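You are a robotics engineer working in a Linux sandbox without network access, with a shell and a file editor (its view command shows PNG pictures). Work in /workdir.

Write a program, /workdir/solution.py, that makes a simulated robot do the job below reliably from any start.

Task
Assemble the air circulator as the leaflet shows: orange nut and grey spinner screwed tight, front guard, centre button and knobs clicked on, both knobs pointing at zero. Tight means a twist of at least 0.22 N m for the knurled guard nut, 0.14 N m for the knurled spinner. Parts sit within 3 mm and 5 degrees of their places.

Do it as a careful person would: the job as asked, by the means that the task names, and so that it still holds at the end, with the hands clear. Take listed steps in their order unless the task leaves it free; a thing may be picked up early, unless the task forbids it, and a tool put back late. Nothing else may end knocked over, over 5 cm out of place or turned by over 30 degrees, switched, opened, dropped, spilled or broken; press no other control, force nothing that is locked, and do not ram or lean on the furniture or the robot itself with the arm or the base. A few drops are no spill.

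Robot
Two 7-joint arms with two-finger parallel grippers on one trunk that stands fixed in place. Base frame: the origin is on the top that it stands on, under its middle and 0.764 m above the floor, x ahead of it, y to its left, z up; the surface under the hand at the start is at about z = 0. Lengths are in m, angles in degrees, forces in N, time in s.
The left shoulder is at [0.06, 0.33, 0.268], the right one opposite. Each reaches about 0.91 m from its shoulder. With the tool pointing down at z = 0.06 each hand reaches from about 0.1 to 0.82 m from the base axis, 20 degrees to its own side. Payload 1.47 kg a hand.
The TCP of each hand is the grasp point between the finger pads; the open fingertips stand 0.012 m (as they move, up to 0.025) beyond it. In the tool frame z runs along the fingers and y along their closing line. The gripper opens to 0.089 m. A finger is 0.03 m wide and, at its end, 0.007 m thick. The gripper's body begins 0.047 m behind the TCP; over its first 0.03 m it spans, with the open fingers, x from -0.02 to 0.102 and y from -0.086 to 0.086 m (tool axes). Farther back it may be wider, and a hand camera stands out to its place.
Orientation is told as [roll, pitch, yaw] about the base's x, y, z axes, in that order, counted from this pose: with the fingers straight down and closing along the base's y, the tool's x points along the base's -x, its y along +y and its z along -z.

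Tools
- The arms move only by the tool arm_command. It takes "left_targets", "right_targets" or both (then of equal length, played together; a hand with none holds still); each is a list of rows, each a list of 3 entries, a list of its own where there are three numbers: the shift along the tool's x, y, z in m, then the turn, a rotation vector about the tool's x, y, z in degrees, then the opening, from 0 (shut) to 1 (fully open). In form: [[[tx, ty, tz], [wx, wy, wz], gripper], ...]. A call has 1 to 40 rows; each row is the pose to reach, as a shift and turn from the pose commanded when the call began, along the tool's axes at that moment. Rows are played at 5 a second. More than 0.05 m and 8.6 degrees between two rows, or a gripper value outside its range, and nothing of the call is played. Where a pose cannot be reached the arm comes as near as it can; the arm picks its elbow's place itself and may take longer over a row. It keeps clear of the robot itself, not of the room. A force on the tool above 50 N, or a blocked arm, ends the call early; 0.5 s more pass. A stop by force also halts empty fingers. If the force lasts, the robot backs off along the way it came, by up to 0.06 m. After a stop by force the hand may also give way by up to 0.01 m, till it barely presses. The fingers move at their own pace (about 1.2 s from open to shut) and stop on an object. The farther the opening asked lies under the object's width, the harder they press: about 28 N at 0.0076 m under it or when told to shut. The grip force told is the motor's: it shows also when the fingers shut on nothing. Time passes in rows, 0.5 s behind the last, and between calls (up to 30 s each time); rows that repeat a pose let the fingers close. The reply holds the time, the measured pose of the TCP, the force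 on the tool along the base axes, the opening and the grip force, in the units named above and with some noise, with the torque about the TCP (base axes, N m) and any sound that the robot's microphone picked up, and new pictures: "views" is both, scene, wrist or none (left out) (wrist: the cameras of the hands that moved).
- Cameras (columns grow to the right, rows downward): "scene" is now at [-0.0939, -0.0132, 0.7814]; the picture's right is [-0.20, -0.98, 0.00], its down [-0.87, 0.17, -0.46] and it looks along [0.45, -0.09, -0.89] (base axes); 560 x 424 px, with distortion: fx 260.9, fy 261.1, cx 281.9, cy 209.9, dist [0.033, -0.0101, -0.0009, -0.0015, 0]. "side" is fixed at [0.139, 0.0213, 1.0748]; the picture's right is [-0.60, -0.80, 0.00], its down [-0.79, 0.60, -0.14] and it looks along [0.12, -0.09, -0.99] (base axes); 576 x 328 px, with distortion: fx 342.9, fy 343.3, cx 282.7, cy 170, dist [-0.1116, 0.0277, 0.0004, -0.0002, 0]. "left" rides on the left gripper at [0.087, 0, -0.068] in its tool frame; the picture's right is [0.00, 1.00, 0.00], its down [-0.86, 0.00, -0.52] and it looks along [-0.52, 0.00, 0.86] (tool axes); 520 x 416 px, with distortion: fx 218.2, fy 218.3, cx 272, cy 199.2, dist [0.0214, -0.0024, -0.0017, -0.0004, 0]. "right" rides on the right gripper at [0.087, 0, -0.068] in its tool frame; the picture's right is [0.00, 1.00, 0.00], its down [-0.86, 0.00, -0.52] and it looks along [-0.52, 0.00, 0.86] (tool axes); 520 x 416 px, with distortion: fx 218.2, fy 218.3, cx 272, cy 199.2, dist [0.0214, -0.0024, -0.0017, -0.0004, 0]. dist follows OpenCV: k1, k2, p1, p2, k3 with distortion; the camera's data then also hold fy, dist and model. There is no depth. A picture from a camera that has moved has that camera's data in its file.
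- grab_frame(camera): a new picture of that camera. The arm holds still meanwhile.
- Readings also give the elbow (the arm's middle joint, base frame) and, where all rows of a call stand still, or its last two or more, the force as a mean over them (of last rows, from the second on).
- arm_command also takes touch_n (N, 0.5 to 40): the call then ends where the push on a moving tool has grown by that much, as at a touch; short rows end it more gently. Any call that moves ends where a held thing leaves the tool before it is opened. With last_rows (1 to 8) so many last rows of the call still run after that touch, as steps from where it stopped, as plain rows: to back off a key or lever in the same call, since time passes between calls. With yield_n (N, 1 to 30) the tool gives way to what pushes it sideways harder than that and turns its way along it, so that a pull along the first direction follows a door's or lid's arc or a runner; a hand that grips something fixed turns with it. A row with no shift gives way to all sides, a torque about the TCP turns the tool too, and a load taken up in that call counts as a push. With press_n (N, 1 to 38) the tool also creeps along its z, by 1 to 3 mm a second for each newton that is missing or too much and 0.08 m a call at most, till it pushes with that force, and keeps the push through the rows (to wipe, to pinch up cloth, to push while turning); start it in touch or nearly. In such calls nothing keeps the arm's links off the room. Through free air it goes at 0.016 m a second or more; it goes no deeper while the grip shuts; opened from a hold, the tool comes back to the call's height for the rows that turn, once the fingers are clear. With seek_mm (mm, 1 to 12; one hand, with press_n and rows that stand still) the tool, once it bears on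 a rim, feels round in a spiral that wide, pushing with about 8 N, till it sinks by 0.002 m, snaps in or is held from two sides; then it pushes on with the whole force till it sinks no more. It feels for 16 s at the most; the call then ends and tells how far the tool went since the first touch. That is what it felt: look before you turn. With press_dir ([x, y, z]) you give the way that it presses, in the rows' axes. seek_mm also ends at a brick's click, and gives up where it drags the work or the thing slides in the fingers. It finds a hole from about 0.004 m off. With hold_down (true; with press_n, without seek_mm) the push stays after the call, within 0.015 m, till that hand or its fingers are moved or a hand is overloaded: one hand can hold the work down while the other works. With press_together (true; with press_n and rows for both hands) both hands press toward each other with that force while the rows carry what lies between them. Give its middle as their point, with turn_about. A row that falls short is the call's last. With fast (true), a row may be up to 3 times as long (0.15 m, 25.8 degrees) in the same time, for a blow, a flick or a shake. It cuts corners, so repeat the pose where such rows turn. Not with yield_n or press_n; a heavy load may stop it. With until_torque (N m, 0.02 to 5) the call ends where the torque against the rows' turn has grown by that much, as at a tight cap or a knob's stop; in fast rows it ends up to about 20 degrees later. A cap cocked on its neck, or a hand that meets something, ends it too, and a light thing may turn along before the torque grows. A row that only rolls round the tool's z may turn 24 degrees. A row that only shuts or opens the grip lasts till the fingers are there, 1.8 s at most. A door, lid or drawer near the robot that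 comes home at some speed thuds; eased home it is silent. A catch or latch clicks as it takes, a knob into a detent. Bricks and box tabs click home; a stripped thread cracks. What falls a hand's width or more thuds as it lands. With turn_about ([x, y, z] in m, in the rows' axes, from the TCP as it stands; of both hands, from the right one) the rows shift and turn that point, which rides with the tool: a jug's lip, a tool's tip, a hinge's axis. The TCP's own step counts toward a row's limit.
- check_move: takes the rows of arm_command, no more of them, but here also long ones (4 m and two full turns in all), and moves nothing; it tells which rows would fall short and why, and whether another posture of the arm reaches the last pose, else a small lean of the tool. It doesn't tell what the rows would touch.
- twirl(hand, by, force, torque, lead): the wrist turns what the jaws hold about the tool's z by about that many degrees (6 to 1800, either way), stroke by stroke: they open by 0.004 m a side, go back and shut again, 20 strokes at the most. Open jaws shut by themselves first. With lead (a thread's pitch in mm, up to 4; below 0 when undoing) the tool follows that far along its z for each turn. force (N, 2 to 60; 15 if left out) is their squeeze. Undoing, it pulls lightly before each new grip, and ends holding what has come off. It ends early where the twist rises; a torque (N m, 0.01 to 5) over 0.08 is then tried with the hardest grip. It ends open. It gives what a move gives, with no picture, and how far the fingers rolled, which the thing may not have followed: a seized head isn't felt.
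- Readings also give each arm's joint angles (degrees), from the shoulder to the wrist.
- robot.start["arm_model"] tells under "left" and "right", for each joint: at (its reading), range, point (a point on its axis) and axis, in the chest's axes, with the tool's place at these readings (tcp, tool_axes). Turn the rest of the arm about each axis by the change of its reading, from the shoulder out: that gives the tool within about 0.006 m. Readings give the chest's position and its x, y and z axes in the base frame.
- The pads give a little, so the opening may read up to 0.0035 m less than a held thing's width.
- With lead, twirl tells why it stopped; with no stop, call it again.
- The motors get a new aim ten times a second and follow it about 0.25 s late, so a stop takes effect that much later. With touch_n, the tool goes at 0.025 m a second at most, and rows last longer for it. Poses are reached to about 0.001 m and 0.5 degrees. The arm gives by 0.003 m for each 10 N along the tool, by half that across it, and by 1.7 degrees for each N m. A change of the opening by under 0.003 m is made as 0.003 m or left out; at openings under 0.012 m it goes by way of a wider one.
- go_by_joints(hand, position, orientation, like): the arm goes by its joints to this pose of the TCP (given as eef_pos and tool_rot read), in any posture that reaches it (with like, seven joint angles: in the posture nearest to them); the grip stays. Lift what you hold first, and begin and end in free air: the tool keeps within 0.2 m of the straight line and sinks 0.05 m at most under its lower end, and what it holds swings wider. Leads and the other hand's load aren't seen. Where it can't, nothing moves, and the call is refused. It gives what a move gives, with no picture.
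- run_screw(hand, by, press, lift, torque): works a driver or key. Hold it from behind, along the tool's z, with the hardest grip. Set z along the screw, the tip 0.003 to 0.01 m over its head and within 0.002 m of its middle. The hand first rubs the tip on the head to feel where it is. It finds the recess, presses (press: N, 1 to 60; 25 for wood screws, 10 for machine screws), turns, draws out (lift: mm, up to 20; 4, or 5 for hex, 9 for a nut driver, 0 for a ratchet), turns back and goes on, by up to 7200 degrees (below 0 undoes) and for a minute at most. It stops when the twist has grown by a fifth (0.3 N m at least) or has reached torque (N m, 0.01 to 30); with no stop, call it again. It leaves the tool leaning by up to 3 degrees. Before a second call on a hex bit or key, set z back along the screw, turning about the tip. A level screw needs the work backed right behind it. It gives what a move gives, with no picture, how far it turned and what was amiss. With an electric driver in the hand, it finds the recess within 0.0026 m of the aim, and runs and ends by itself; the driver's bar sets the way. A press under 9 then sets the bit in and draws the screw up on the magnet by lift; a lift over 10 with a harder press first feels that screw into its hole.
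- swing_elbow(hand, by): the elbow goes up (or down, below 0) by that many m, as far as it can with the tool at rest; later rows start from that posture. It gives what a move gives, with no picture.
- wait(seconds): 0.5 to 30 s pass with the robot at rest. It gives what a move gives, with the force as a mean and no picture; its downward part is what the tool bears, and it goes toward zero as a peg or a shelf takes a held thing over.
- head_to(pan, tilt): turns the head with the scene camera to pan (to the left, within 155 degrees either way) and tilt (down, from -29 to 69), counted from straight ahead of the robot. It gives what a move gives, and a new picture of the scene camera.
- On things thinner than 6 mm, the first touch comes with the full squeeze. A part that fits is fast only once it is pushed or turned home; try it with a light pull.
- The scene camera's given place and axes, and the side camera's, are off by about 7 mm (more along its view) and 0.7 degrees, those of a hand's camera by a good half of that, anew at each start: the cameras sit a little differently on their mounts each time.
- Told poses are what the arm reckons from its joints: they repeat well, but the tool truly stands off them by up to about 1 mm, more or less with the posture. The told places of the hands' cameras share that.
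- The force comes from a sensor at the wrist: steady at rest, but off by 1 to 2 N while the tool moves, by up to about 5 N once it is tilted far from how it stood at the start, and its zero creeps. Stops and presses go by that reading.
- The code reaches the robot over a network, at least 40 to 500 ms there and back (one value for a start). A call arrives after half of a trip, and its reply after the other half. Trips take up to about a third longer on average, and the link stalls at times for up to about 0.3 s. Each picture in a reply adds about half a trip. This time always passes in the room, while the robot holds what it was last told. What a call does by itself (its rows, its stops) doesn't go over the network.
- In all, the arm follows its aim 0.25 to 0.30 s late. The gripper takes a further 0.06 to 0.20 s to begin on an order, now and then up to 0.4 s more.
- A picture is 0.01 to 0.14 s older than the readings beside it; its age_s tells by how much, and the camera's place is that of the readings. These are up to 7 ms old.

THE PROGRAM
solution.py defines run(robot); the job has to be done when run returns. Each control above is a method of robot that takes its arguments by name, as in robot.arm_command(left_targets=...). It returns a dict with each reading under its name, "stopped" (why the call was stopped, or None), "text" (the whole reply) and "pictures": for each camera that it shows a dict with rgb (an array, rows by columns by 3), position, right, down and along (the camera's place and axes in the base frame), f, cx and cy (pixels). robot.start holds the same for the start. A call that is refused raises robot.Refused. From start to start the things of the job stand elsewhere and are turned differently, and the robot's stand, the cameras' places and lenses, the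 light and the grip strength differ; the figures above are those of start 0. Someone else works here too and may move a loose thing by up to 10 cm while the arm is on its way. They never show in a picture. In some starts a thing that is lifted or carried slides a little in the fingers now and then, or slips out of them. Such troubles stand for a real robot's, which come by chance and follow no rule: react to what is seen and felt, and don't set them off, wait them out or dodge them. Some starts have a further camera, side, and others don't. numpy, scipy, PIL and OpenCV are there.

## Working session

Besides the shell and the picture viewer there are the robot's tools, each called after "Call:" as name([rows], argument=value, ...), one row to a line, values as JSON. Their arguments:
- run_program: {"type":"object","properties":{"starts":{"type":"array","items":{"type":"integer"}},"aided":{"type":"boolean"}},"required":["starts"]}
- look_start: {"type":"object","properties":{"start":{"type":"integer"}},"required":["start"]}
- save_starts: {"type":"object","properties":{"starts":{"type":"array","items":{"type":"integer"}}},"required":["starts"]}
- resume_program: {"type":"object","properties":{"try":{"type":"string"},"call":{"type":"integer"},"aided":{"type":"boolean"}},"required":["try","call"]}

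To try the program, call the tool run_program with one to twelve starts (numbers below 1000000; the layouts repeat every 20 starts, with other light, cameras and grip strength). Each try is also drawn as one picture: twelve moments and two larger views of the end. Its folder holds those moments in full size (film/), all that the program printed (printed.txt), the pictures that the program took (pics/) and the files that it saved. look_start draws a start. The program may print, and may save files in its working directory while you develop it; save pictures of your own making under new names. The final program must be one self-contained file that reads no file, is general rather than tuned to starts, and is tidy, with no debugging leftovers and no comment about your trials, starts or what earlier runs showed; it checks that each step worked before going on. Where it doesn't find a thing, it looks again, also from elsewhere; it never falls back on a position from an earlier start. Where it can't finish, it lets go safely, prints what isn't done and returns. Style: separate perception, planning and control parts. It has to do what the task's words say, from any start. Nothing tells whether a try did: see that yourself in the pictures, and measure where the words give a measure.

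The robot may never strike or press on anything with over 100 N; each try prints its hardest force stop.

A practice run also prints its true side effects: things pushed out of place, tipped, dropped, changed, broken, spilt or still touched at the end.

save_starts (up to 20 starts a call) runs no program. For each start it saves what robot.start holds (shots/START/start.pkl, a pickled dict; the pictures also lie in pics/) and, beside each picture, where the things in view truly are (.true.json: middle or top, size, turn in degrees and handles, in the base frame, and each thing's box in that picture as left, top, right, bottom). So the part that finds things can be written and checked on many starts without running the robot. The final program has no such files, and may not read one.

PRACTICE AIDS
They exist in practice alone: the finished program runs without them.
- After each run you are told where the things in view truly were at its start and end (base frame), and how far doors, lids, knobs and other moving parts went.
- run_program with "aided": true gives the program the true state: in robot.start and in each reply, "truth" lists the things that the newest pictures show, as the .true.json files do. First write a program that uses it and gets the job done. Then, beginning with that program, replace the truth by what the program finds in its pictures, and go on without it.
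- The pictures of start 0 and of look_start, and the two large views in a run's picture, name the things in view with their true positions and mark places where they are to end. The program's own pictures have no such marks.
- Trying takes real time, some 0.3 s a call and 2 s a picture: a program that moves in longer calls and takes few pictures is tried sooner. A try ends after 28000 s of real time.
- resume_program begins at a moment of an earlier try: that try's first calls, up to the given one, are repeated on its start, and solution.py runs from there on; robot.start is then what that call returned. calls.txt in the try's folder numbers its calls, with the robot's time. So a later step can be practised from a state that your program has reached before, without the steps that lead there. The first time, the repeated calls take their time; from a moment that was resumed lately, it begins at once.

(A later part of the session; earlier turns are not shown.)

```bash
cd /workdir && cat src/42_scene.py src/44_planner.py
```

```text
@dataclass(frozen=True)
class Solid:
    """An upright obstacle: a rectangle widened by a radius, between two heights; it may be a tube."""
    area: Area
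    radius: float
    bottom: float
    top: float
    bore: float = -1.0

    def level_gap(self, points):
        outside = np.maximum(np.abs(self.area.place.to_local(points)[..., :2]) - self.area.half, 0.0)
        return np.sqrt(outside[..., 0] ** 2 + outside[..., 1] ** 2) - self.radius

    def distance(self, points):
        gap = self.level_gap(points)
        level = np.maximum(np.maximum(gap, self.bore - self.radius - gap), 0.0)
        upright = np.maximum(np.maximum(points[..., 2] - self.top, self.bottom - points[..., 2]), 0.0)
        return np.sqrt(level ** 2 + upright ** 2)


def cylinders(part, place):
    foot = place.position
    if place.tilt > 5.0:
        hull, middle = place.to_base(part.hull()), place.to_base(part.height / 2 * UP)
        spread = np.linalg.norm((hull - middle)[:, :2], axis=1).max()
        return [Solid(around(middle, 0.0), spread, -1.0, hull[:, 2].max())]
    return [Solid(around(foot, 0.0), radius, foot[2] + bottom, foot[2] + top, *bore)
            for radius, bottom, top, *bore in part.body]


def block(place, xs, ys, top):
    middle = Place(place.to_base(np.array([np.mean(xs), np.mean(ys), 0.0])), place.yaw)
    return Solid(Area(middle, np.abs([xs[1] - xs[0], ys[1] - ys[0]]) / 2), 0.0, -1.0, place.position[2] + top)


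@dataclass(eq=False)
class Item:
    """One piece of the kit: where it goes in the stand's frame, and where it lies until then."""
    part: Part
    socket: np.ndarray
    place: Place = None
    lost: bool = False         # it has to be looked for, from that place on
    astray: bool = False       # it lies so that it cannot be mounted from there
    face_down: bool = False    # it lies as if upright, but shows its back
    moves: int = 0             # how often it was moved to get it back
    turns: float = 0.0         # how far it is screwed on
    mounted: bool = False

    @property
    def middle(self):
        return self.part.middle(self.place)


class Scene:
    """What is known of the workplace."""

    def __init__(self):
        self.board = None
        self.stand = None
        self.held = None    # the item that a hand went for last
        self.snags = []     # poses at which something went wrong
        self.items = [Item(KNOB, pin) for pin in PINS] + [
            Item(part, np.zeros(3)) for part in (REAR_GUARD, NUT, ROTOR, SPINNER, FRONT_GUARD, BUTTON)]

    def loose(self):
        return [item for item in self.items if not item.mounted]

    def item(self, part):
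        return next(item for item in self.items if item.part is part)

    def target(self, item, height):
        return self.stand.to_base(item.socket + height * UP)

    def on_socket(self, item):
        """Whether an item sits on its pin or on the shaft, fast or not."""
        offset = item.place.position - self.target(item, (item.part.rests + item.part.seat) / 2)
        return np.hypot(*offset[:2]) < 0.005 and abs(offset[2]) < 0.009 and item.place.tilt < 10.0

    def on_stand(self, item):
        return item.mounted or item.place is not None and not item.lost and self.on_socket(item)

    @property
    def deck(self):
        middle = np.array([(STAND_BACK + STAND_FRONT) / 2, 0.0, STAND_DECK])
        return Area(Place(self.stand.to_base(middle), self.stand.yaw), np.array([STAND_FRONT - middle[0], STAND_SIDE]))

    def ground(self, point):
        """The height of the surface under a point."""
        return max([0.0] + [area.place.position[2] for area in (self.board, self.deck) if area.inset(point) > 0.0])

    def things(self, without=None, ahead=False):
        """The kit as obstacles; with ahead, also the parts that will be on the stand before this item's turn."""
        solids = cylinders(STAND, self.stand) + [
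            block(self.stand, (STAND_BACK, STAND_FRONT), (-STAND_SIDE, STAND_SIDE), STAND_DECK),
            block(self.stand, (-0.022, 0.022), (-0.058, 0.058), 0.080)]
        for item in self.items:
            if item is without:
                ahead = False
                continue
            if item.mounted or ahead:
                solids += cylinders(item.part, Place(self.target(item, item.part.seat)))
            if not item.mounted and item.place is not None:
                solids += cylinders(item.part, item.place)
        return solids

    def surroundings(self, item):
        """Room left for what stands round the board: the leaflet behind it, tools at its ends.

        Where an item has strayed off the board, the table is taken to be bare that far.
        """
        place, (depth, length) = self.board.place, self.board.half
        bare = np.zeros(2)
        if item is not None and item.astray and self.board.inset(item.middle) < 0.03:
            bare = np.maximum(np.abs(place.to_local(item.middle)[:2]) + 0.045 - self.board.half, 0.0)
        behind = [block(place, (depth + gap, 1.0), (-1.5, 1.5), top)
                  for gap, top in ((0.01 + bare[0], 0.07), (0.05, 0.16), (0.10, 0.27))]
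        beside = [block(place, (-depth, 1.0), (side * (length + gap), side * 1.5), top)
                  for gap, top in ((0.02 + bare[1], 0.07), (0.15, 0.24)) for side in (-1, 1)]
        return behind + beside

    def solids(self, without=None, ahead=False):
        return self.things(without, ahead) + self.surroundings(without)

    def where(self, item):
        return Place(self.target(item, item.part.seat)) if item.mounted else item.place

    def blocker(self, item):
        """The nearest item that may be in the way of the fingers, or hide a lost one, and can be moved; or None."""
        last = [other for other in self.items if other.mounted][-1:]
        movable = [other for other in self.items if other is not item and not other.lost and not other.astray
                   and (not other.mounted or other in last and other.part.lies_loose)]
        gaps = [level_distance(item.middle, self.where(other).position) - other.part.radius for other in movable]
        return movable[np.argmin(gaps)] if min(gaps, default=np.inf) < item.part.radius + 0.03 else None

    def admits(self, item, place):
        """Whether an item can lie like this: not in the ground or in another item, and flat or else propped."""
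        part, hull = item.part, place.to_base(item.part.hull())
        air = hull[:, 2].min() - self.ground(hull.mean(0))
        propped = min(solid.distance(np.vstack([hull, place.position])).min() for solid in self.things(item)) < 0.01
        flat = part.small or abs(place.axes[2, 2]) > 0.85
        return air > -0.012 - 0.15 * part.radius and (propped or air < 0.008 and flat) and not self.taken(item, place)

    def taken(self, item, place):
        """Whether another item, or the stand's white boss, which might pass for this item, is at this place."""
        part, middle = item.part, item.part.middle(place)
        for other in self.items:
            if other is not item and not other.lost and (other.part.colour == part.colour or other.part is KNOB):
                near = other.part.radius + part.radius / 2 if other.part.small and part.small else 0.012
                if np.linalg.norm(other.part.middle(self.where(other)) - middle) < near:
                    return True
        return part is KNOB and level_distance(middle, self.stand.position) < 0.012

    def credit(self, item, place):
        """How sure a sighting is: a small grey part is easily mistaken, except on the bare board."""
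        part, middle = item.part, item.part.middle(place)
        bare = self.board.inset(middle) > 0.0 and min(solid.level_gap(middle) for solid in self.things(item)) > 0.0
        return place.quality - (0.15 if part in (KNOB, SPINNER) and not bare else 0.0)

    def stand_outlines(self):
        """The edges that show of the stand and of what is on it, in the stand's frame."""
        plate_edge, boss_edge = STAND.outlines
        cover = STAND.hull()
        outlines = [replace(plate_edge, cover=cover[cover[:, 2] > STAND_DECK]), boss_edge]
        for item in self.items:
            if self.on_stand(item):
                part = item.part
                if part is REAR_GUARD:
                    outlines = [boss_edge]
                elif part is not KNOB:
                    outlines = [edge for edge in outlines if edge.points[:, 0].max() > part.radius]
                foot = item.socket + (part.seat if item.mounted else part.rests) * UP
                outlines += [edge.shifted(foot) for edge in part.outlines if not edge.hole]
        return outlines

    @property
    def guarded(self):
        """Whether the rear guard is on, which hides the stand's foot."""
        return self.on_stand(self.item(REAR_GUARD))


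@dataclass(frozen=True)
class Grip:
    """How a part sits in the hand as it is put down."""
    part: Part
    lean: float
    foot: np.ndarray      # from the TCP to the point under the part, with x along the heading
    turn: float = 0.0     # the part's yaw, counted from the heading
    tilt: float = 0.0     # its tilt toward the heading
    swing: float = 0.0    # by how much more it and the hand are tilted as it is picked up

    @classmethod
    def nominal(cls, part, lean, side=0.0, along=None, tilt=0.0):
        """The grip with the part's axis crossing the fingertips at this distance from their middle."""
        along, slope = 0.005 * np.sign(lean) if along is None else along, np.sin(np.radians(lean))
        fingers = Pose(np.zeros(3), 0.0, lean).axes @ [along, 0.0, fingertip(part.width)]
        height = part.tips + 0.015 * abs(slope) - along * slope
        return cls(part, lean, fingers + [0.0, side * part.rim_grip, -height], tilt=tilt)

    @classmethod
    def turning(cls, part, tilt, first, last):
        """The grip that turns a part with this tilt toward upright as the hand goes from one lean to another.

        It is as deep as the fingertips clear the ground before and after.
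        """
        def depth(lean):
            return fingertip(part.width) * unit(lean)[0] + 0.015 * abs(unit(lean)[1]) + 0.002

        swing = first - last
        tilt = np.sign(swing) * tilt - swing
        before, after = part.half_height(tilt + swing) - depth(first), part.half_height(tilt) - depth(last)
        along = (after * unit(swing)[0] - before) / unit(swing)[1]
        return cls(part, last, np.array([along, 0.0, -depth(last)]), tilt=tilt, swing=swing)

    @property
    def settles(self):
        """The tilt with which the part comes to rest once it is let go."""
        return 90.0 * round(self.tilt / 90.0)

    def taken(self, pose, place):
        """The grip that comes about on an upright part with the hand in this pose; the jaws centre it between them."""
        along, _, height = about_z(-pose.heading) @ (place.position - pose.position)
        return replace(self, lean=pose.lean, foot=np.array([along, self.foot[1], height]),
                       turn=wrap(place.yaw - pose.heading))

    def pose(self, foot, heading):
        return Pose(foot - about_z(heading) @ self.foot, heading, self.lean)

    def pose_on(self, place, heading):
        """The pose that takes the part where and as it lies."""
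        part, swing = self.part, wrap(place.tilt_toward(heading) - self.tilt)
        if part.small:
            point, from_foot = part.height / 2 * UP, part.half_height(self.tilt) * UP
        else:
            point = from_foot = np.array([0.0, -self.foot[1], part.tips])
        held = place.position + place.tip.apply(about_z(heading) @ point)
        return Pose(held - tipping(swing, heading).apply(about_z(heading) @ (self.foot + from_foot)),
                    heading, self.lean + swing)

    def misfit(self, place, heading):
        """What speaks against taking the part at this heading: the jaws would have to twist it."""
        sideways = np.degrees(np.arcsin(np.clip(abs(place.axes[:, 2] @ unit(heading + 90.0)), 0.0, 1.0)))
        beyond = wrap(place.tilt_toward(heading) - self.tilt - self.swing)
        fits = sideways < (35.0 if self.part.small else 15.0) and abs(beyond) < (25.0 if self.swing else 60.0)
        return (sideways / 15.0) ** 2 if fits else np.inf

    def place(self, pose):
        return Place(pose.position + about_z(pose.heading) @ self.foot, pose.heading + self.turn)

    def points(self):
        """The part's hull, in the tool frame."""
        hull = tipping(self.tilt, 0.0).apply(self.part.hull() - self.part.height / 2 * UP)
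        return (hull + self.part.half_height(self.tilt) * UP + self.foot) @ Pose(np.zeros(3), 0.0, self.lean).axes


@dataclass(frozen=True)
class Plan:
    arm: Arm
    grip: Grip
    opening: float
    pick_heading: float
    put_heading: float
    cost: float


@cache
def empty_hand_points(opening):
    return np.vstack([block_points(faces, 0.0105 if faces[0][0] > 0.0 else 0.016)
                      for faces in finger_blocks(opening) + BODY_BLOCKS[1:]])


def hand_points(opening, grip=None):
    return empty_hand_points(opening) if grip is None else np.vstack([empty_hand_points(opening), grip.points()])


def clearance(poses, points, solids, shifts=np.zeros((1, 1, 3)), enough=0.025):
    """For each pose, and over these shifts of it, the least distance from tool points to solids."""
    cloud = np.array([pose.position + points @ pose.axes.T for pose in poses])[:, None] + shifts[:, :, None]
    cloud = cloud.reshape(len(poses), -1, 3)
    room = np.full(len(poses), enough)
    middle = cloud.mean((0, 1))
    spread = np.linalg.norm((cloud - middle)[..., :2], axis=2).max()
    heights = cloud[..., 2].min(0)
    for solid in solids:
        if solid.level_gap(middle) < spread + enough:
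            room = np.minimum(room, solid.distance(cloud[:, heights < solid.top + enough]).min(1, initial=enough))
    return room


class Planner:
    """Chooses the hand, the grip and the headings with which a part is taken and put."""

    HEADINGS = np.arange(0.0, 360.0, 10.0)
    LEANS = (0.0, 7.0, -7.0, 13.0, -13.0, 19.0, -19.0, 26.0, -26.0)
    STEEP_LEANS = (33.0, -35.0, -45.0, -57.0)    # as far as the camera and the body clear the ground

    def __init__(self, arms, scene):
        self.arms, self.scene = arms, scene

    def reachable(self, arm, poses, solids=()):
        """Whether the arm gets to each pose, with the hand and the forearm clear of the robot and of these solids."""
        joints, fine = arm.solve(poses)
        tcp, tool, links, _ = arm.forward(joints)
        camera, back, wrist, elbow = tcp + 0.1 * tool[..., 0], tcp - 0.25 * tool[..., 2], links[:, 5], links[:, 3]
        other = next(other for other in self.arms if other is not arm)
        for points, column, room in ((tcp, other.base, 0.25), (camera, other.base, 0.19), (back, other.base, 0.2),
                                     (camera, arm.base, 0.14), (back, HEAD_COLUMN, 0.15)):
            fine &= np.linalg.norm((points - column)[:, :2], axis=1) > room
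        for solid in solids:
            fine &= solid.distance(np.linspace(wrist, elbow, 6)).min(0) > 0.055
        return fine

    def costs(self, arm, poses, opening, solids, along_tool):
        """What speaks against each pose and the way to it; infinite where it cannot be used."""
        ways = np.array([-pose.axes[:, 2] if along_tool else UP for pose in poses])
        steep = any(pose.steep for pose in poses)
        above = [replace(pose.shifted(0.10 * way), lean=share * pose.lean)
                 for share in ((1.0, 0.5, 0.0) if steep else (1.0,)) for pose, way in zip(poses, ways)]
        reached = self.reachable(arm, poses + above, solids if steep else ())
        usable = np.flatnonzero(reached.reshape(-1, len(poses)).all(0))
        costs = np.full(len(poses), np.inf)
        if len(usable):
            points = hand_points(opening)
            lowest = min(pose.position[2] + (points @ pose.axes[2]).min() for pose in poses)
            shifts = (ways[usable, None] * np.array([[0.0], [0.025], [0.06], [0.10], [0.10]])
                      + np.outer([0.0, 0.0, 0.0, 0.0, 0.06], UP))
            higher = [solid for solid in solids if solid.top > lowest]
            room = clearance([poses[k] for k in usable], points, higher, shifts)
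            roll = np.array([arm.roll(poses[k]) for k in usable])
            snags = np.array([sum(map(poses[k].resembles, self.scene.snags)) for k in usable])
            stretch = max(arm.radius(poses[0].position) - 0.5, 0.0)
            cost = 3.0 * ramp(room, 0.02, 0.0) ** 2 + 0.2 * (roll / 90.0) ** 2 + 8.0 * stretch + 2.0 * snags
            costs[usable] = np.where(room > 0.0025, cost, np.inf)
        return costs

    def pick_costs(self, arm, grip, place, opening, solids):
        """For each heading, what speaks against picking a part up with this grip."""
        poses = [grip.pose_on(place, heading) for heading in self.HEADINGS]
        costs = np.array([grip.misfit(place, pose.heading) if -66.0 < pose.lean < 38.0 else np.inf for pose in poses])
        fitting = np.flatnonzero(np.isfinite(costs))
        if len(fitting):
            costs[fitting] += self.costs(arm, [poses[k] for k in fitting], opening, solids, True)
        return costs

    def put_costs(self, arm, grip, foot, solids, turn=0.0):
        """For each heading, turned by this much, what speaks against putting a part down with this grip."""
        return self.costs(arm, [grip.pose(foot, heading + turn) for heading in self.HEADINGS],
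                          grip.part.width + 0.016, solids, False)

    @staticmethod
    def burden(lean):
        return 0.0 if lean == 0 else 0.6 + abs(lean) / 15.0

    def mounting(self, item, place=None):
        """The plan that takes an item from its place to the stand as it will be by its turn, or None."""
        place, part, best = place or item.place, item.part, None
        solids, seat = self.scene.solids(item, ahead=True), self.scene.target(item, part.seat)
        turn = wrap(self.scene.stand.yaw - place.yaw) if part is KNOB else 0.0
        for lean, arm, side in product(self.LEANS[:1] if part.lead else self.LEANS, self.arms, part.sides):
            if best is not None and best.cost <= self.burden(lean):
                break
            grip = Grip.nominal(part, lean, side)
            picks = self.pick_costs(arm, grip, place, part.opening, solids)
            if np.isfinite(picks).any():
                puts = self.put_costs(arm, grip, seat, solids, turn)
                pick, put = [(picks + puts).argmin()] * 2 if part is KNOB else (picks.argmin(), puts.argmin())
                cost = self.burden(lean) + picks[pick] + puts[put]
                if cost < (np.inf if best is None else best.cost):
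                    best = Plan(arm, grip, part.opening, self.HEADINGS[pick], self.HEADINGS[put] + turn, cost)
        return best

    def quarter_turns(self, part, tilt):
        """The grips that bring a part from its side to upright, or from upside down to its side.

        It tips the last bit by itself, except that a dome has to be turned all the way or it rolls back.
        """
        leans = (33.0, -57.0 if tilt == 180 and part is not KNOB else -35.0)
        return [Grip.turning(part, tilt, *leans), Grip.turning(part, tilt, *leans[::-1])]

    def grips(self, item):
        """The grips for an item as it lies, each with what speaks against it, the handiest first."""
        part = item.part
        tilt = 90.0 * round(item.place.tilt / 90.0) if part.small else 0.0
        grips = [(0.0, grip) for grip in self.quarter_turns(part, tilt)] if tilt else []
        leans = self.LEANS + self.STEEP_LEANS[:1 if part.rim_grip else None]
        for lean, side, way in product(leans, part.sides, (1.0, -1.0) if tilt == 90 else (1.0,)):
            usual = 0.005 * np.sign(lean)
            for along in sorted({usual, 0.0, 0.010, -0.010}):
                if along * lean >= 0.0 and (abs(lean) < 30.0 or abs(along) > 0.005):
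                    grips.append((self.burden(lean) + 50.0 * abs(along) + 200.0 * max(abs(usual) - abs(along), 0.0)
                                  + 15.0 * bool(tilt), Grip.nominal(part, lean, side, along, way * tilt)))
        return sorted(grips, key=lambda option: option[0])

    def picks(self, item, opening, solids):
        """The better ways to pick an item up as it lies, as plans that lack the heading to put it down with."""
        plans = []
        for (burden, grip), arm in product(self.grips(item), self.arms):
            if len(plans) > 3 and burden > plans[0].cost + 1.0 and not plans[0].grip.swing:
                break
            costs = burden + self.pick_costs(arm, grip, item.place, opening, solids)
            if np.isfinite(costs.min()):
                plans.append(Plan(arm, grip, opening, self.HEADINGS[costs.argmin()], None, costs.min()))
                plans.sort(key=lambda plan: plan.cost)
        return plans[:8]

    def strokes(self, part, tilt, spots, solids):
        """The arms and grips that can put a part with this tilt on one of these spots, a quarter nearer to upright."""
        return [(arm, grip) for arm, grip in product(self.arms, self.quarter_turns(part, tilt))
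                if any(np.isfinite(self.put_costs(arm, grip, spot, solids)).any() for spot in spots)]

    def turning_costs(self, strokes, tilt, spot, solids):
        """For each heading toward which a part is put down tilted, what speaks against its next quarter turn."""
        costs = np.full(len(self.HEADINGS), np.inf)
        for arm, grip in strokes:
            poses = [grip.pose_on(grip.part.laid(spot, grip.tilt + grip.swing, heading), heading)
                     for heading in self.HEADINGS]
            picks = self.costs(arm, poses, grip.part.opening, solids, True)
            half_turn = len(picks) // 2 if grip.swing * tilt < 0 else 0
            costs = np.minimum(costs, picks.min() if abs(tilt) == 180 else np.roll(picks, half_turn))
        return costs

    def free_spots(self, item, near, count=5, apart=0.035):
        """Spots on the board with room for the part and the fingers, the handiest first."""
        part, scene = item.part, self.scene
        spots = scene.board.grown(-0.7 * part.radius - 0.015).grid(0.01).reshape(-1, 3)
        from_edge = scene.board.inset(spots) - part.radius
        room = np.min([solid.level_gap(spots) for solid in scene.solids(item, ahead=True)], 0) - part.radius
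        from_bases = np.min([np.linalg.norm((spots - arm.base)[:, :2], axis=1) for arm in self.arms], 0)
        from_shaft = np.linalg.norm(spots - scene.stand.position, axis=1)
        cost = (np.linalg.norm(spots - at_height(near, BOARD_TOP), axis=1) + 0.4 * ramp(room, 0.04, 0.0)
                + ramp(from_bases, 0.25, 0.19) + 0.5 * ramp(from_shaft, 0.18, 0.12) + ramp(from_edge, 0.02, -0.01))
        chosen = []
        for index in np.argsort(cost):
            if room[index] > 0.008 and all(level_distance(spots[index], spot) > apart for spot in chosen):
                chosen.append(spots[index])
                if len(chosen) == count:
                    break
        return chosen

    def spots_for(self, item):
        """Free spots near an item, and some all over the board."""
        return self.free_spots(item, item.place.position) + self.free_spots(item, item.place.position, 10, 0.08)[1:]

    def relocation(self, item):
        """For an item that lies awkwardly: how awkward a better spot would be, a plan and that spot; or None."""
        part, solids, options = item.part, self.scene.solids(item), []
        bottom = item.place.to_base(part.hull())[:, 2].min()
        higher = [solid for solid in solids if solid.top > bottom + 0.005]
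        picks = self.picks(item, part.opening, higher) or self.picks(item, part.width + 0.009, higher)
        spots = self.spots_for(item)
        strokes = cache(lambda tilt: self.strokes(part, tilt, spots, solids))
        for spot in spots:
            plans, turning = [], cache(lambda tilt: self.turning_costs(strokes(abs(tilt)), tilt, spot, solids))
            for pick in picks:
                if plans and pick.cost > min(plan.cost for plan in plans):
                    break
                costs = pick.cost + self.put_costs(pick.arm, pick.grip, spot, solids)
                if pick.grip.settles:
                    costs += np.minimum(turning(pick.grip.settles), 8.0 if pick.grip.swing else np.inf)
                if np.isfinite(costs.min()):
                    plans.append(replace(pick, put_heading=self.HEADINGS[costs.argmin()], cost=costs.min()))
            if not plans:
                continue
            plan = min(plans, key=lambda plan: plan.cost)
            onward = plan if plan.grip.settles else self.mounting(
                item, Place(spot, item.place.yaw + plan.put_heading - plan.pick_heading))
            options.append((10.0 if onward is None else onward.cost, plan, spot))
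            if options[-1][0] < 1.2 or len(options) > 5 and min(option[0] for option in options) < 15.0:
                break
        return min(options, key=lambda option: option[0], default=None)

    def setting_down(self, arm, grip, item):
        """A free spot on the board for a held item and the hand's heading there, or None."""
        solids, options = self.scene.solids(item), []
        for spot in self.spots_for(item):
            costs = self.put_costs(arm, grip, spot, solids)
            options.append((costs.min(), spot, self.HEADINGS[costs.argmin()]))
            if costs.min() < 1.0:
                break
        cost, *option = min(options, key=lambda option: option[0], default=(np.inf,))
        return option if np.isfinite(cost) else None

    @staticmethod
    def meeting(arm, grip):
        """The pose in which this arm holds a part high over the board, with its foot toward the other hand."""
        side = np.sign(arm.base[1])
        place = grip.part.laid(np.array([0.38, 0.0, 0.28]), 4.0 * side - 90.0, -90.0 * side)
        return grip.pose_on(place, -90.0 * side)

    def push(self, arm, item, heading):
        """A pose, near this heading, in which the shut fingertips bear on the middle of an item's top.

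        A loose knob may creep round under flat fingertips, so it gets their edge.
        """
        top, solids = self.scene.target(item, item.part.rests + item.part.click_top), self.scene.solids(item)
        for lean in sorted(self.LEANS, key=lambda lean: abs(abs(lean) - (15.0 if item.part is KNOB else 0.0))):
            lowest_edge = np.array([0.013 * np.sign(lean), 0.0, fingertip(0.0)])
            poses = [Pose(top, heading + turn, lean) for turn in self.HEADINGS]
            poses = [pose.shifted(-pose.axes @ lowest_edge) for pose in poses]
            costs = self.costs(arm, poses, 0.0, solids, False) + np.abs(wrap(self.HEADINGS)) / 60.0
            if np.isfinite(costs.min()):
                return poses[costs.argmin()]
        return None

    def transit_height(self, poses, points, solids, lowest):
        """The lowest height of the TCP, from this one up, at which it passes through these poses in the clear."""
        ground = BOARD_TOP + 0.015 - min((points @ pose.axes[2]).min() for pose in poses)
        for z in np.arange(max(lowest, ground), 0.42, 0.015):
            if clearance([pose.at(z) for pose in poses], points, solids).min() > 0.024:
                return z
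        return 0.42

    def low_way(self, poses, points, solids):
        """Level stretches through these poses, each as its last pose: first upward, then downward, and all low."""
        lowest = min(poses[0].position[2], poses[-1].position[2])
        needed = [self.transit_height(pair, points, solids, lowest) for pair in zip(poses, poses[1:])]
        needed[0], needed[-1] = max(needed[0], poses[0].position[2]), max(needed[-1], poses[-1].position[2])
        heights = np.minimum(np.maximum.accumulate(needed), np.maximum.accumulate(needed[::-1])[::-1])
        stretches = []
        for pose, z in zip(poses[1:], heights):
            if not stretches or np.ptp([z] + [passed.position[2] for passed in stretches[-1]]) > 0.02:
                stretches.append([])
            stretches[-1].append(pose.at(z))
        return [stretch[-1].at(max(pose.position[2] for pose in stretch)) for stretch in stretches]

    def way_out(self, pose, points, solids):
        """The first pose, going back along the tool, from which the way straight up is no tighter."""
        upward = np.outer(np.arange(0.0, 0.16, 0.02), UP)[None]
        for back in (0.0, 0.03, 0.06):
            out = pose.backed(back)
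            if clearance([out], points, solids, upward)[0] > min(0.008, 0.9 * clearance([out], points, solids)[0]):
                return out
        return pose.backed(0.10)

    def viewpoint(self, arm, point, roll):
        """A pose over this point, or as near to it as the arm gets upright."""
        azimuth = arm.azimuth(point)
        shifts = sorted(np.arange(-0.3, 0.31, 0.02), key=abs)
        poses = [Pose(point + shift * unit(azimuth), azimuth + roll) for shift in shifts]
        fine = self.reachable(arm, poses) & [0.22 < arm.radius(pose.position) < 0.58 for pose in poses]
        return poses[fine.argmax()]
```

```bash
cd /workdir && cat src/60_job.py
```

```text
# ---------------------------------------------------------------------------------------------
# The job
# ---------------------------------------------------------------------------------------------

class Moved(Trouble):
    """A part is not where the plan had it, but its new place is known."""
    patience = 20


class Stuck(Trouble):
    """A part cannot be got back."""
    patience = 1


class Assembly:
    """Takes the parts from the board and fastens them on the stand, in the leaflet's order."""

    # Where a part is tried on its place, as distances and angles from the hand's heading.
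    TRIALS = [(0.0, 0)] + [(0.002, angle) for angle in (0, 180, 60, 240, 120, 300)] + [
        (0.004, angle) for angle in (0, 180, 36, 216, 144, 324, 72, 252, 108, 288)]

    def __init__(self, robot):
        self.place = Workplace(robot)
        self.scene, self.planner = self.place.scene, self.place.planner
        self.faults = []

    def run(self):
        """Works through the items; after a mishap it finds out how things stand and goes on from there."""
        self.place.prepare()
        troubles, shaken = Counter(), False
        while loose := self.scene.loose():
            try:
                if shaken:
                    self.free(self.place.working)
                    shaken = False
                self.advance(loose)
            except Trouble as trouble:
                print(f"Mishap: {trouble}.")
                troubles.update([str(trouble), type(trouble)])
                if troubles[str(trouble)] > trouble.patience or troubles[Knock] > 2:
                    return
                if not isinstance(trouble, Moved):
                    shaken = True
                    self.doubt()
                if not isinstance(trouble, (Moved, Slip)):
                    self.scene.snags.append(self.place.working.pose)

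    def doubt(self):
        """Notes that the item in work may no longer be where it was, unless the hand still holds it."""
        hand, item = self.place.working, self.scene.held
        if item is not None and not item.mounted and hand.grip is None:
            item.place, item.lost = hand.dropped_at or item.place, True
            hand.dropped_at = None

    def advance(self, loose):
        """Takes the next step: gets back an item that went astray, or else mounts the one that is due."""
        for item in loose:
            if item.lost or item.astray:
                self.retrieve(item)
                return
        if loose[0].part is REAR_GUARD:
            for later in loose[1:]:
                self.make_handy(later)
        item, plan = loose[0], self.make_handy(loose[0])
        self.scene.held = item
        if plan is None:
            item.astray = True
            raise Trouble(f"no hand can bring the {item.part.name} to the stand")
        if item.face_down:
            self.turn_over(item, plan)
        else:
            self.mount(item, plan)

    def retrieve(self, item):
        """Finds an item, and brings it to the board or turns it a quarter toward upright if it needs that.

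        Where that cannot be done, the item next to it is moved aside.
        """
        self.scene.held = item
        if item.lost:
            self.place.find(item)
        if not item.lost and not item.astray:
            return
        item.moves += 1
        option = None if item.lost or item.moves > 14 else self.planner.relocation(item)
        if option is not None:
            self.relocate(item, *option[1:])
            item.lost, item.astray = True, False
            return
        blocker = self.scene.blocker(item)
        if blocker is None or item.moves > 14:
            raise Stuck(f"the {item.part.name} " + ("is nowhere to be seen" if item.lost else "is out of reach"))
        print(f"Moving the {blocker.part.name} to get at the {item.part.name}.")
        blocker.place, blocker.lost = self.scene.where(blocker), not blocker.mounted
        blocker.mounted, blocker.astray = False, True
        self.retrieve(blocker)
        item.lost = True

    def withdraw(self):
        """Sets down what is held, and takes the hands away."""
        hand = self.place.working
        with suppress(Trouble):
            self.free(hand)
        with suppress(Trouble):
            if hand.grip is not None:
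                self.lower(hand, self.scene.held)
        for hand in self.place.hands:
            with suppress(Trouble):
                self.place.park(hand)

    def free(self, hand):
        """Leaves the hand empty and in free air, whatever it was doing."""
        hand.ease()
        if hand.grip is not None:
            item = self.scene.held
            option = self.planner.setting_down(hand.arm, hand.grip, item)
            if option is None:
                self.lower(hand, item)
            else:
                self.put_down(hand, item, *option)
            item.lost = item.astray or option is None
            return
        if not hand.opening:
            hand.open(hand.gap + 0.010)
        if abs(hand.pose.lean) > 5.0 and hand.position[2] < 0.2:
            hand.move(self.planner.way_out(hand.pose, *self.place.outfit(hand)))

    def make_handy(self, item):
        """Moves an item that lies awkwardly to a better spot; returns the plan to mount it."""
        for _ in range(3):
            plan = self.planner.mounting(item)
            if plan is not None and (plan.cost < 2.5 or self.scene.on_socket(item)):
                break
            option = self.planner.relocation(item)
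            if option is None or plan is not None and option[0] > plan.cost - 0.7:
                break
            self.relocate(item, *option[1:])
        return plan

    def relocate(self, item, plan, spot):
        hand = self.grasp(item, plan)
        if self.lift(hand, item):
            self.put_down(hand, item, spot, plan.put_heading)

    def turn_over(self, item, plan):
        """Passes an item to the other hand, which takes it by its far end and sets it down."""
        part, giver, taker = item.part, self.grasp(item, plan), self.place.idle
        self.lift(giver, item)
        self.place.travel(giver, self.planner.meeting(giver.arm, giver.grip))
        grip = Grip.nominal(part, 0.0)
        pose = self.planner.meeting(taker.arm, grip)
        taker.open(part.opening)
        self.place.travel(taker, pose.backed(0.15))
        taker.move(pose.backed(0.025))
        taker.feel(pose, pose.axes[:, 2])
        taker.shut()
        keeper, leaver = (taker, giver) if abs(taker.gap - part.width) < 0.004 else (giver, taker)
        leaver.open(part.opening)
        leaver.move(leaver.pose.backed(0.15))
        keeper.grip, item.place = keeper.grip or grip, Place(keeper.position)
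        self.free(self.place.use(keeper.arm))
        item.lost = True
        if keeper is giver:
            raise Trouble(f"the other hand did not get hold of the {part.name}")

    def grasp(self, item, plan):
        """Brings a hand to an item, follows it by eye where it lies in plain view, and grips it; returns the hand."""
        hand, part, planned = self.place.use(plan.arm), item.part, item.place
        self.scene.held = item
        hand.open(min(plan.opening, hand.opening))
        self.place.travel(hand, plan.grip.pose_on(planned, plan.pick_heading).backed(0.10))
        hand.open(plan.opening)
        for looks in range(0 if item.astray or self.scene.on_socket(item) and part is not KNOB else 6):
            before, item.place = item.place, self.place.locate(hand, item)
            if (level_distance(item.place.position, planned.position) > 0.008
                    or abs(wrap(item.place.yaw - planned.yaw)) > 12.0):
                raise Moved(f"the {part.name} has moved")
            if looks and level_distance(item.place.position, before.position) < 0.0015:
                break
            hand.move(plan.grip.pose_on(item.place, plan.pick_heading).backed(0.035))
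        self.close_on(hand, item, plan.grip, plan.pick_heading)
        return hand

    def close_on(self, hand, item, grip, heading):
        part, pose = item.part, grip.pose_on(item.place, heading)
        hand.move(pose.backed(0.035))
        if hand.feel(pose, pose.axes[:, 2], step=0.004):
            if hand.miss(pose) > (0.007 if item.astray else 0.002):
                raise Trouble(f"the fingers came down on something at the {part.name}")
            hand.move(hand.pose.backed(0.001), within=0.0007)
        hand.shut()
        if not max(0.001, part.width - 0.004) < hand.gap < part.width + (0.007 if item.astray else 0.004):
            raise Trouble(f"the fingers did not close on the {part.name}")
        hand.grip = grip if item.astray else grip.taken(hand.pose, item.place)

    def lift(self, hand, item):
        """Takes the grasped item up; lets it go instead where a light pull shows that it is fast on the stand."""
        part, start = item.part, hand.pose
        if (item.astray or self.scene.on_socket(item)) and hand.holds_fast():
            self.let_go(hand, part)
            if item.astray:
                raise Trouble(f"the {part.name} is caught")
            return False
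        foot = at_height(item.place.position, item.place.to_base(part.hull())[:, 2].min())
        on_shaft = foot[2] > 0.06 and level_distance(foot, self.scene.stand.position) < part.radius + 0.01
        free = self.scene.target(item, part.meets)[2] if on_shaft or self.scene.on_socket(item) else 0.0
        hand.move(start.shifted((max(free - foot[2], 0.0) + 0.012) * UP))
        hand.move(self.planner.way_out(hand.pose, *self.place.outfit(hand)))
        item.place = hand.grip.place(hand.pose)
        return True

    def let_go(self, hand, part):
        hand.ease()
        hand.open(part.width + 0.016)
        hand.move(hand.pose.shifted(0.04 * UP), step=0.015)

    def put_down(self, hand, item, spot, heading):
        pose = hand.grip.pose(spot, heading)
        self.place.travel(hand, pose.shifted(0.015 * UP))
        hand.feel(pose.shifted(-0.005 * UP))
        place = hand.grip.place(hand.pose)
        item.place = item.part.laid(at_height(place.position, spot[2]), hand.grip.settles, heading, place.yaw)
        self.let_go(hand, item.part)

    def lower(self, hand, item):
        """Sets what is held down on whatever lies under it."""
        for _ in range(3):
            if hand.feel(hand.pose.at(max(hand.position[2] - 0.15, 0.01)), step=0.004):
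                break
        item.place = hand.grip.place(hand.pose)
        self.let_go(hand, item.part)

    def mount(self, item, plan):
        part, hand = item.part, self.place.use(plan.arm)
        self.place.travel(hand, plan.grip.pose(self.scene.target(item, max(part.meets + 0.04, 0.16)), plan.put_heading))
        self.place.inspect_stand(hand)
        self.grasp(item, plan)
        if self.lift(hand, item):
            heading = self.scene.stand.yaw - hand.grip.turn if part is KNOB else plan.put_heading
            self.place.travel(hand, hand.grip.pose(self.scene.target(item, part.meets + 0.014), heading))
            if part not in (KNOB, REAR_GUARD, FRONT_GUARD):
                self.place.inspect_stand(hand)
            self.put_on(hand, item, heading)
            item.place = Place(self.scene.target(item, part.rests))
            if part.click_top:
                self.click(hand, item, plan.grip)
            elif part.lies_loose:
                self.let_go(hand, part)
        if part.lead:
            self.screw(hand, item)
        if part is KNOB and abs(self.pointer_error(hand, item)) > 5.0:
            self.faults.append("a knob is fast but does not point at zero")
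        hand.move(hand.pose.at(max(hand.position[2], 0.2)))
        if part.lies_loose and not self.place.shows_seated(hand.look(), item):
            raise Trouble(f"the {part.name} is not on its place")
        item.mounted = True
        with suppress(Trouble):
            self.place.inspect_stand(hand)

    def put_on(self, hand, item, heading):
        """Lowers the held part till it rests on its place, feeling round for the way in.

        It may have slid in the fingers, so a first touch beside the way in tells the height to get below.
        """
        part = item.part
        deepest = hand.grip.pose(self.scene.target(item, part.rests - 0.009), heading)

        def touch(distance, angle):
            goal = deepest.shifted(distance * unit(heading + angle))
            hand.move(goal.at(hand.position[2] - 0.005))
            if not hand.feel(goal):
                raise Trouble(f"the {part.name} met nothing where its place should be")
            return hand.position[2]

        hand.sounds, item.turns = "", 0.0
        rim = touch(0.0055, 90.0)
        for trial in self.TRIALS:
            hand.move(hand.pose.at(max(hand.position[2], rim) + 0.010))
            rim = max(rim, touch(*trial))
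            hand.settle(3.0 if part.rim_grip else 7.0)
            if hand.position[2] < min(rim - 0.004, deepest.position[2] + 0.02):
                return
            hand.ease()
        raise Trouble(f"the {part.name} does not go onto its place")

    def click(self, hand, item, grip):
        """Pushes a part home: first in the grip, then from above with the shut fingers."""
        part = item.part
        clicked = hand.press_till_click(np.arange(10.0, part.grip_push + 1.0, 7.0))
        self.let_go(hand, part)
        if clicked:
            return
        if part is KNOB:
            self.aim(hand, item, grip)
        push = self.planner.push(hand.arm, item, hand.pose.heading)
        if push is None:
            raise Trouble(f"the fingers cannot get at the {part.name} to push it")
        hand.shut()
        self.place.travel(hand, push.shifted(0.010 * UP))
        hand.bear_on(push)
        clicked = hand.press_till_click((17.0, 24.0, 31.0, 38.0), beyond=3)
        hand.move(hand.pose.shifted(0.03 * UP))
        if not clicked:
            raise Trouble(f"the {part.name} did not click")

    def pointer_error(self, hand, item):
        """Looks at the knob under the hand; tells how far it would have to turn to point at zero."""
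        hand.move(hand.pose.at(0.17))
        item.place = self.place.locate(hand, item)
        self.place.inspect_stand(hand)
        return wrap(self.scene.stand.yaw - item.place.yaw)

    def aim(self, hand, item, grip):
        """Turns a knob that sits loose on its pin to zero; once it has clicked, it turns no more."""
        pose = hand.pose
        for tolerance in np.linspace(1.4, 2.4, 6):
            error = self.pointer_error(hand, item)
            if not self.scene.on_socket(item) or abs(error) > 25.0:
                break
            if abs(error) < tolerance:
                return
            self.place.travel(hand, pose)
            self.close_on(hand, item, grip, pose.heading)
            hand.move(hand.grip.pose(hand.grip.place(hand.pose).position, hand.pose.heading + error), within=0.0007)
            self.let_go(hand, KNOB)
        raise Trouble("the knob does not sit on its pin pointing at zero")

    def screw(self, hand, item):
        """Runs a nut down its thread and tightens it; one that binds on the way is undone."""
        part, tight = item.part, False
        needed = 1000.0 * (part.rests - part.seat) / part.lead
        level = Grip.nominal(part, 0.0, 0.0).pose(self.scene.target(item, part.seat + 0.0025), 0.0).position[2]
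        hand.ease()
        hand.open(part.width + 0.012)
        for _ in range(int(needed) + 7):
            hand.move(Pose(at_height(hand.position, level), hand.pose.heading), within=0.001)
            turns, stiff = hand.twirl(1.0, part.lead, 0.07)
            item.turns += turns
            tight = stiff and self.tighten(hand, item)
            if tight:
                break
        if item.turns < needed - 2.5:
            hand.twirl(-item.turns - 2.0, -part.lead, part.twist)
            hand.open(part.width + 0.016)
            item.turns = 0.0
            raise Trouble(f"the {part.name} binds on its thread")
        if not tight:
            hand.shut()
            if not hand.holds_fast():    # only one of its ends takes the thread
                item.place, item.astray = part.turned_over(Place(self.scene.target(item, part.seat))), True
            self.let_go(hand, part)
            raise Trouble(f"the {part.name} does not get tight")
        hand.move(hand.pose.shifted(0.04 * UP), step=0.015)

    def tighten(self, hand, item):
        """Turns a nut on in small steps, with a push that keeps the stand still; tells whether it got tight.

        It is tight at the full twist, or where it bears most of that again and again.
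        """
        part, shares, tight = item.part, [], False
        hand.move(Pose(hand.position, hand.arm.azimuth(hand.position) + 30.0))
        zero = hand.twist()
        hand.shut()
        hand.press(6.0)
        while not tight and len(shares) < 40:
            hand.play([(np.zeros(3), np.array([0.0, 0.0, 2.0]))] * 2)
            item.turns += 2.0 / 360.0
            shares.append((hand.twist() - zero) / part.twist)
            tight = shares[-1] > 1.0 or sum(share > 0.8 for share in shares) > 6
        hand.ease()
        hand.open(part.width + 0.016)
        return tight


def run(robot):
    assembly = Assembly(robot)
    try:
        assembly.run()
    except Trouble as trouble:
        print(f"Stopped: {trouble}.")
    assembly.withdraw()
    undone = assembly.faults + [f"the {item.part.name} is not mounted" for item in assembly.scene.loose()]
    print(f"Not done: {'; '.join(undone)}." if undone else "The air circulator is assembled.")
```

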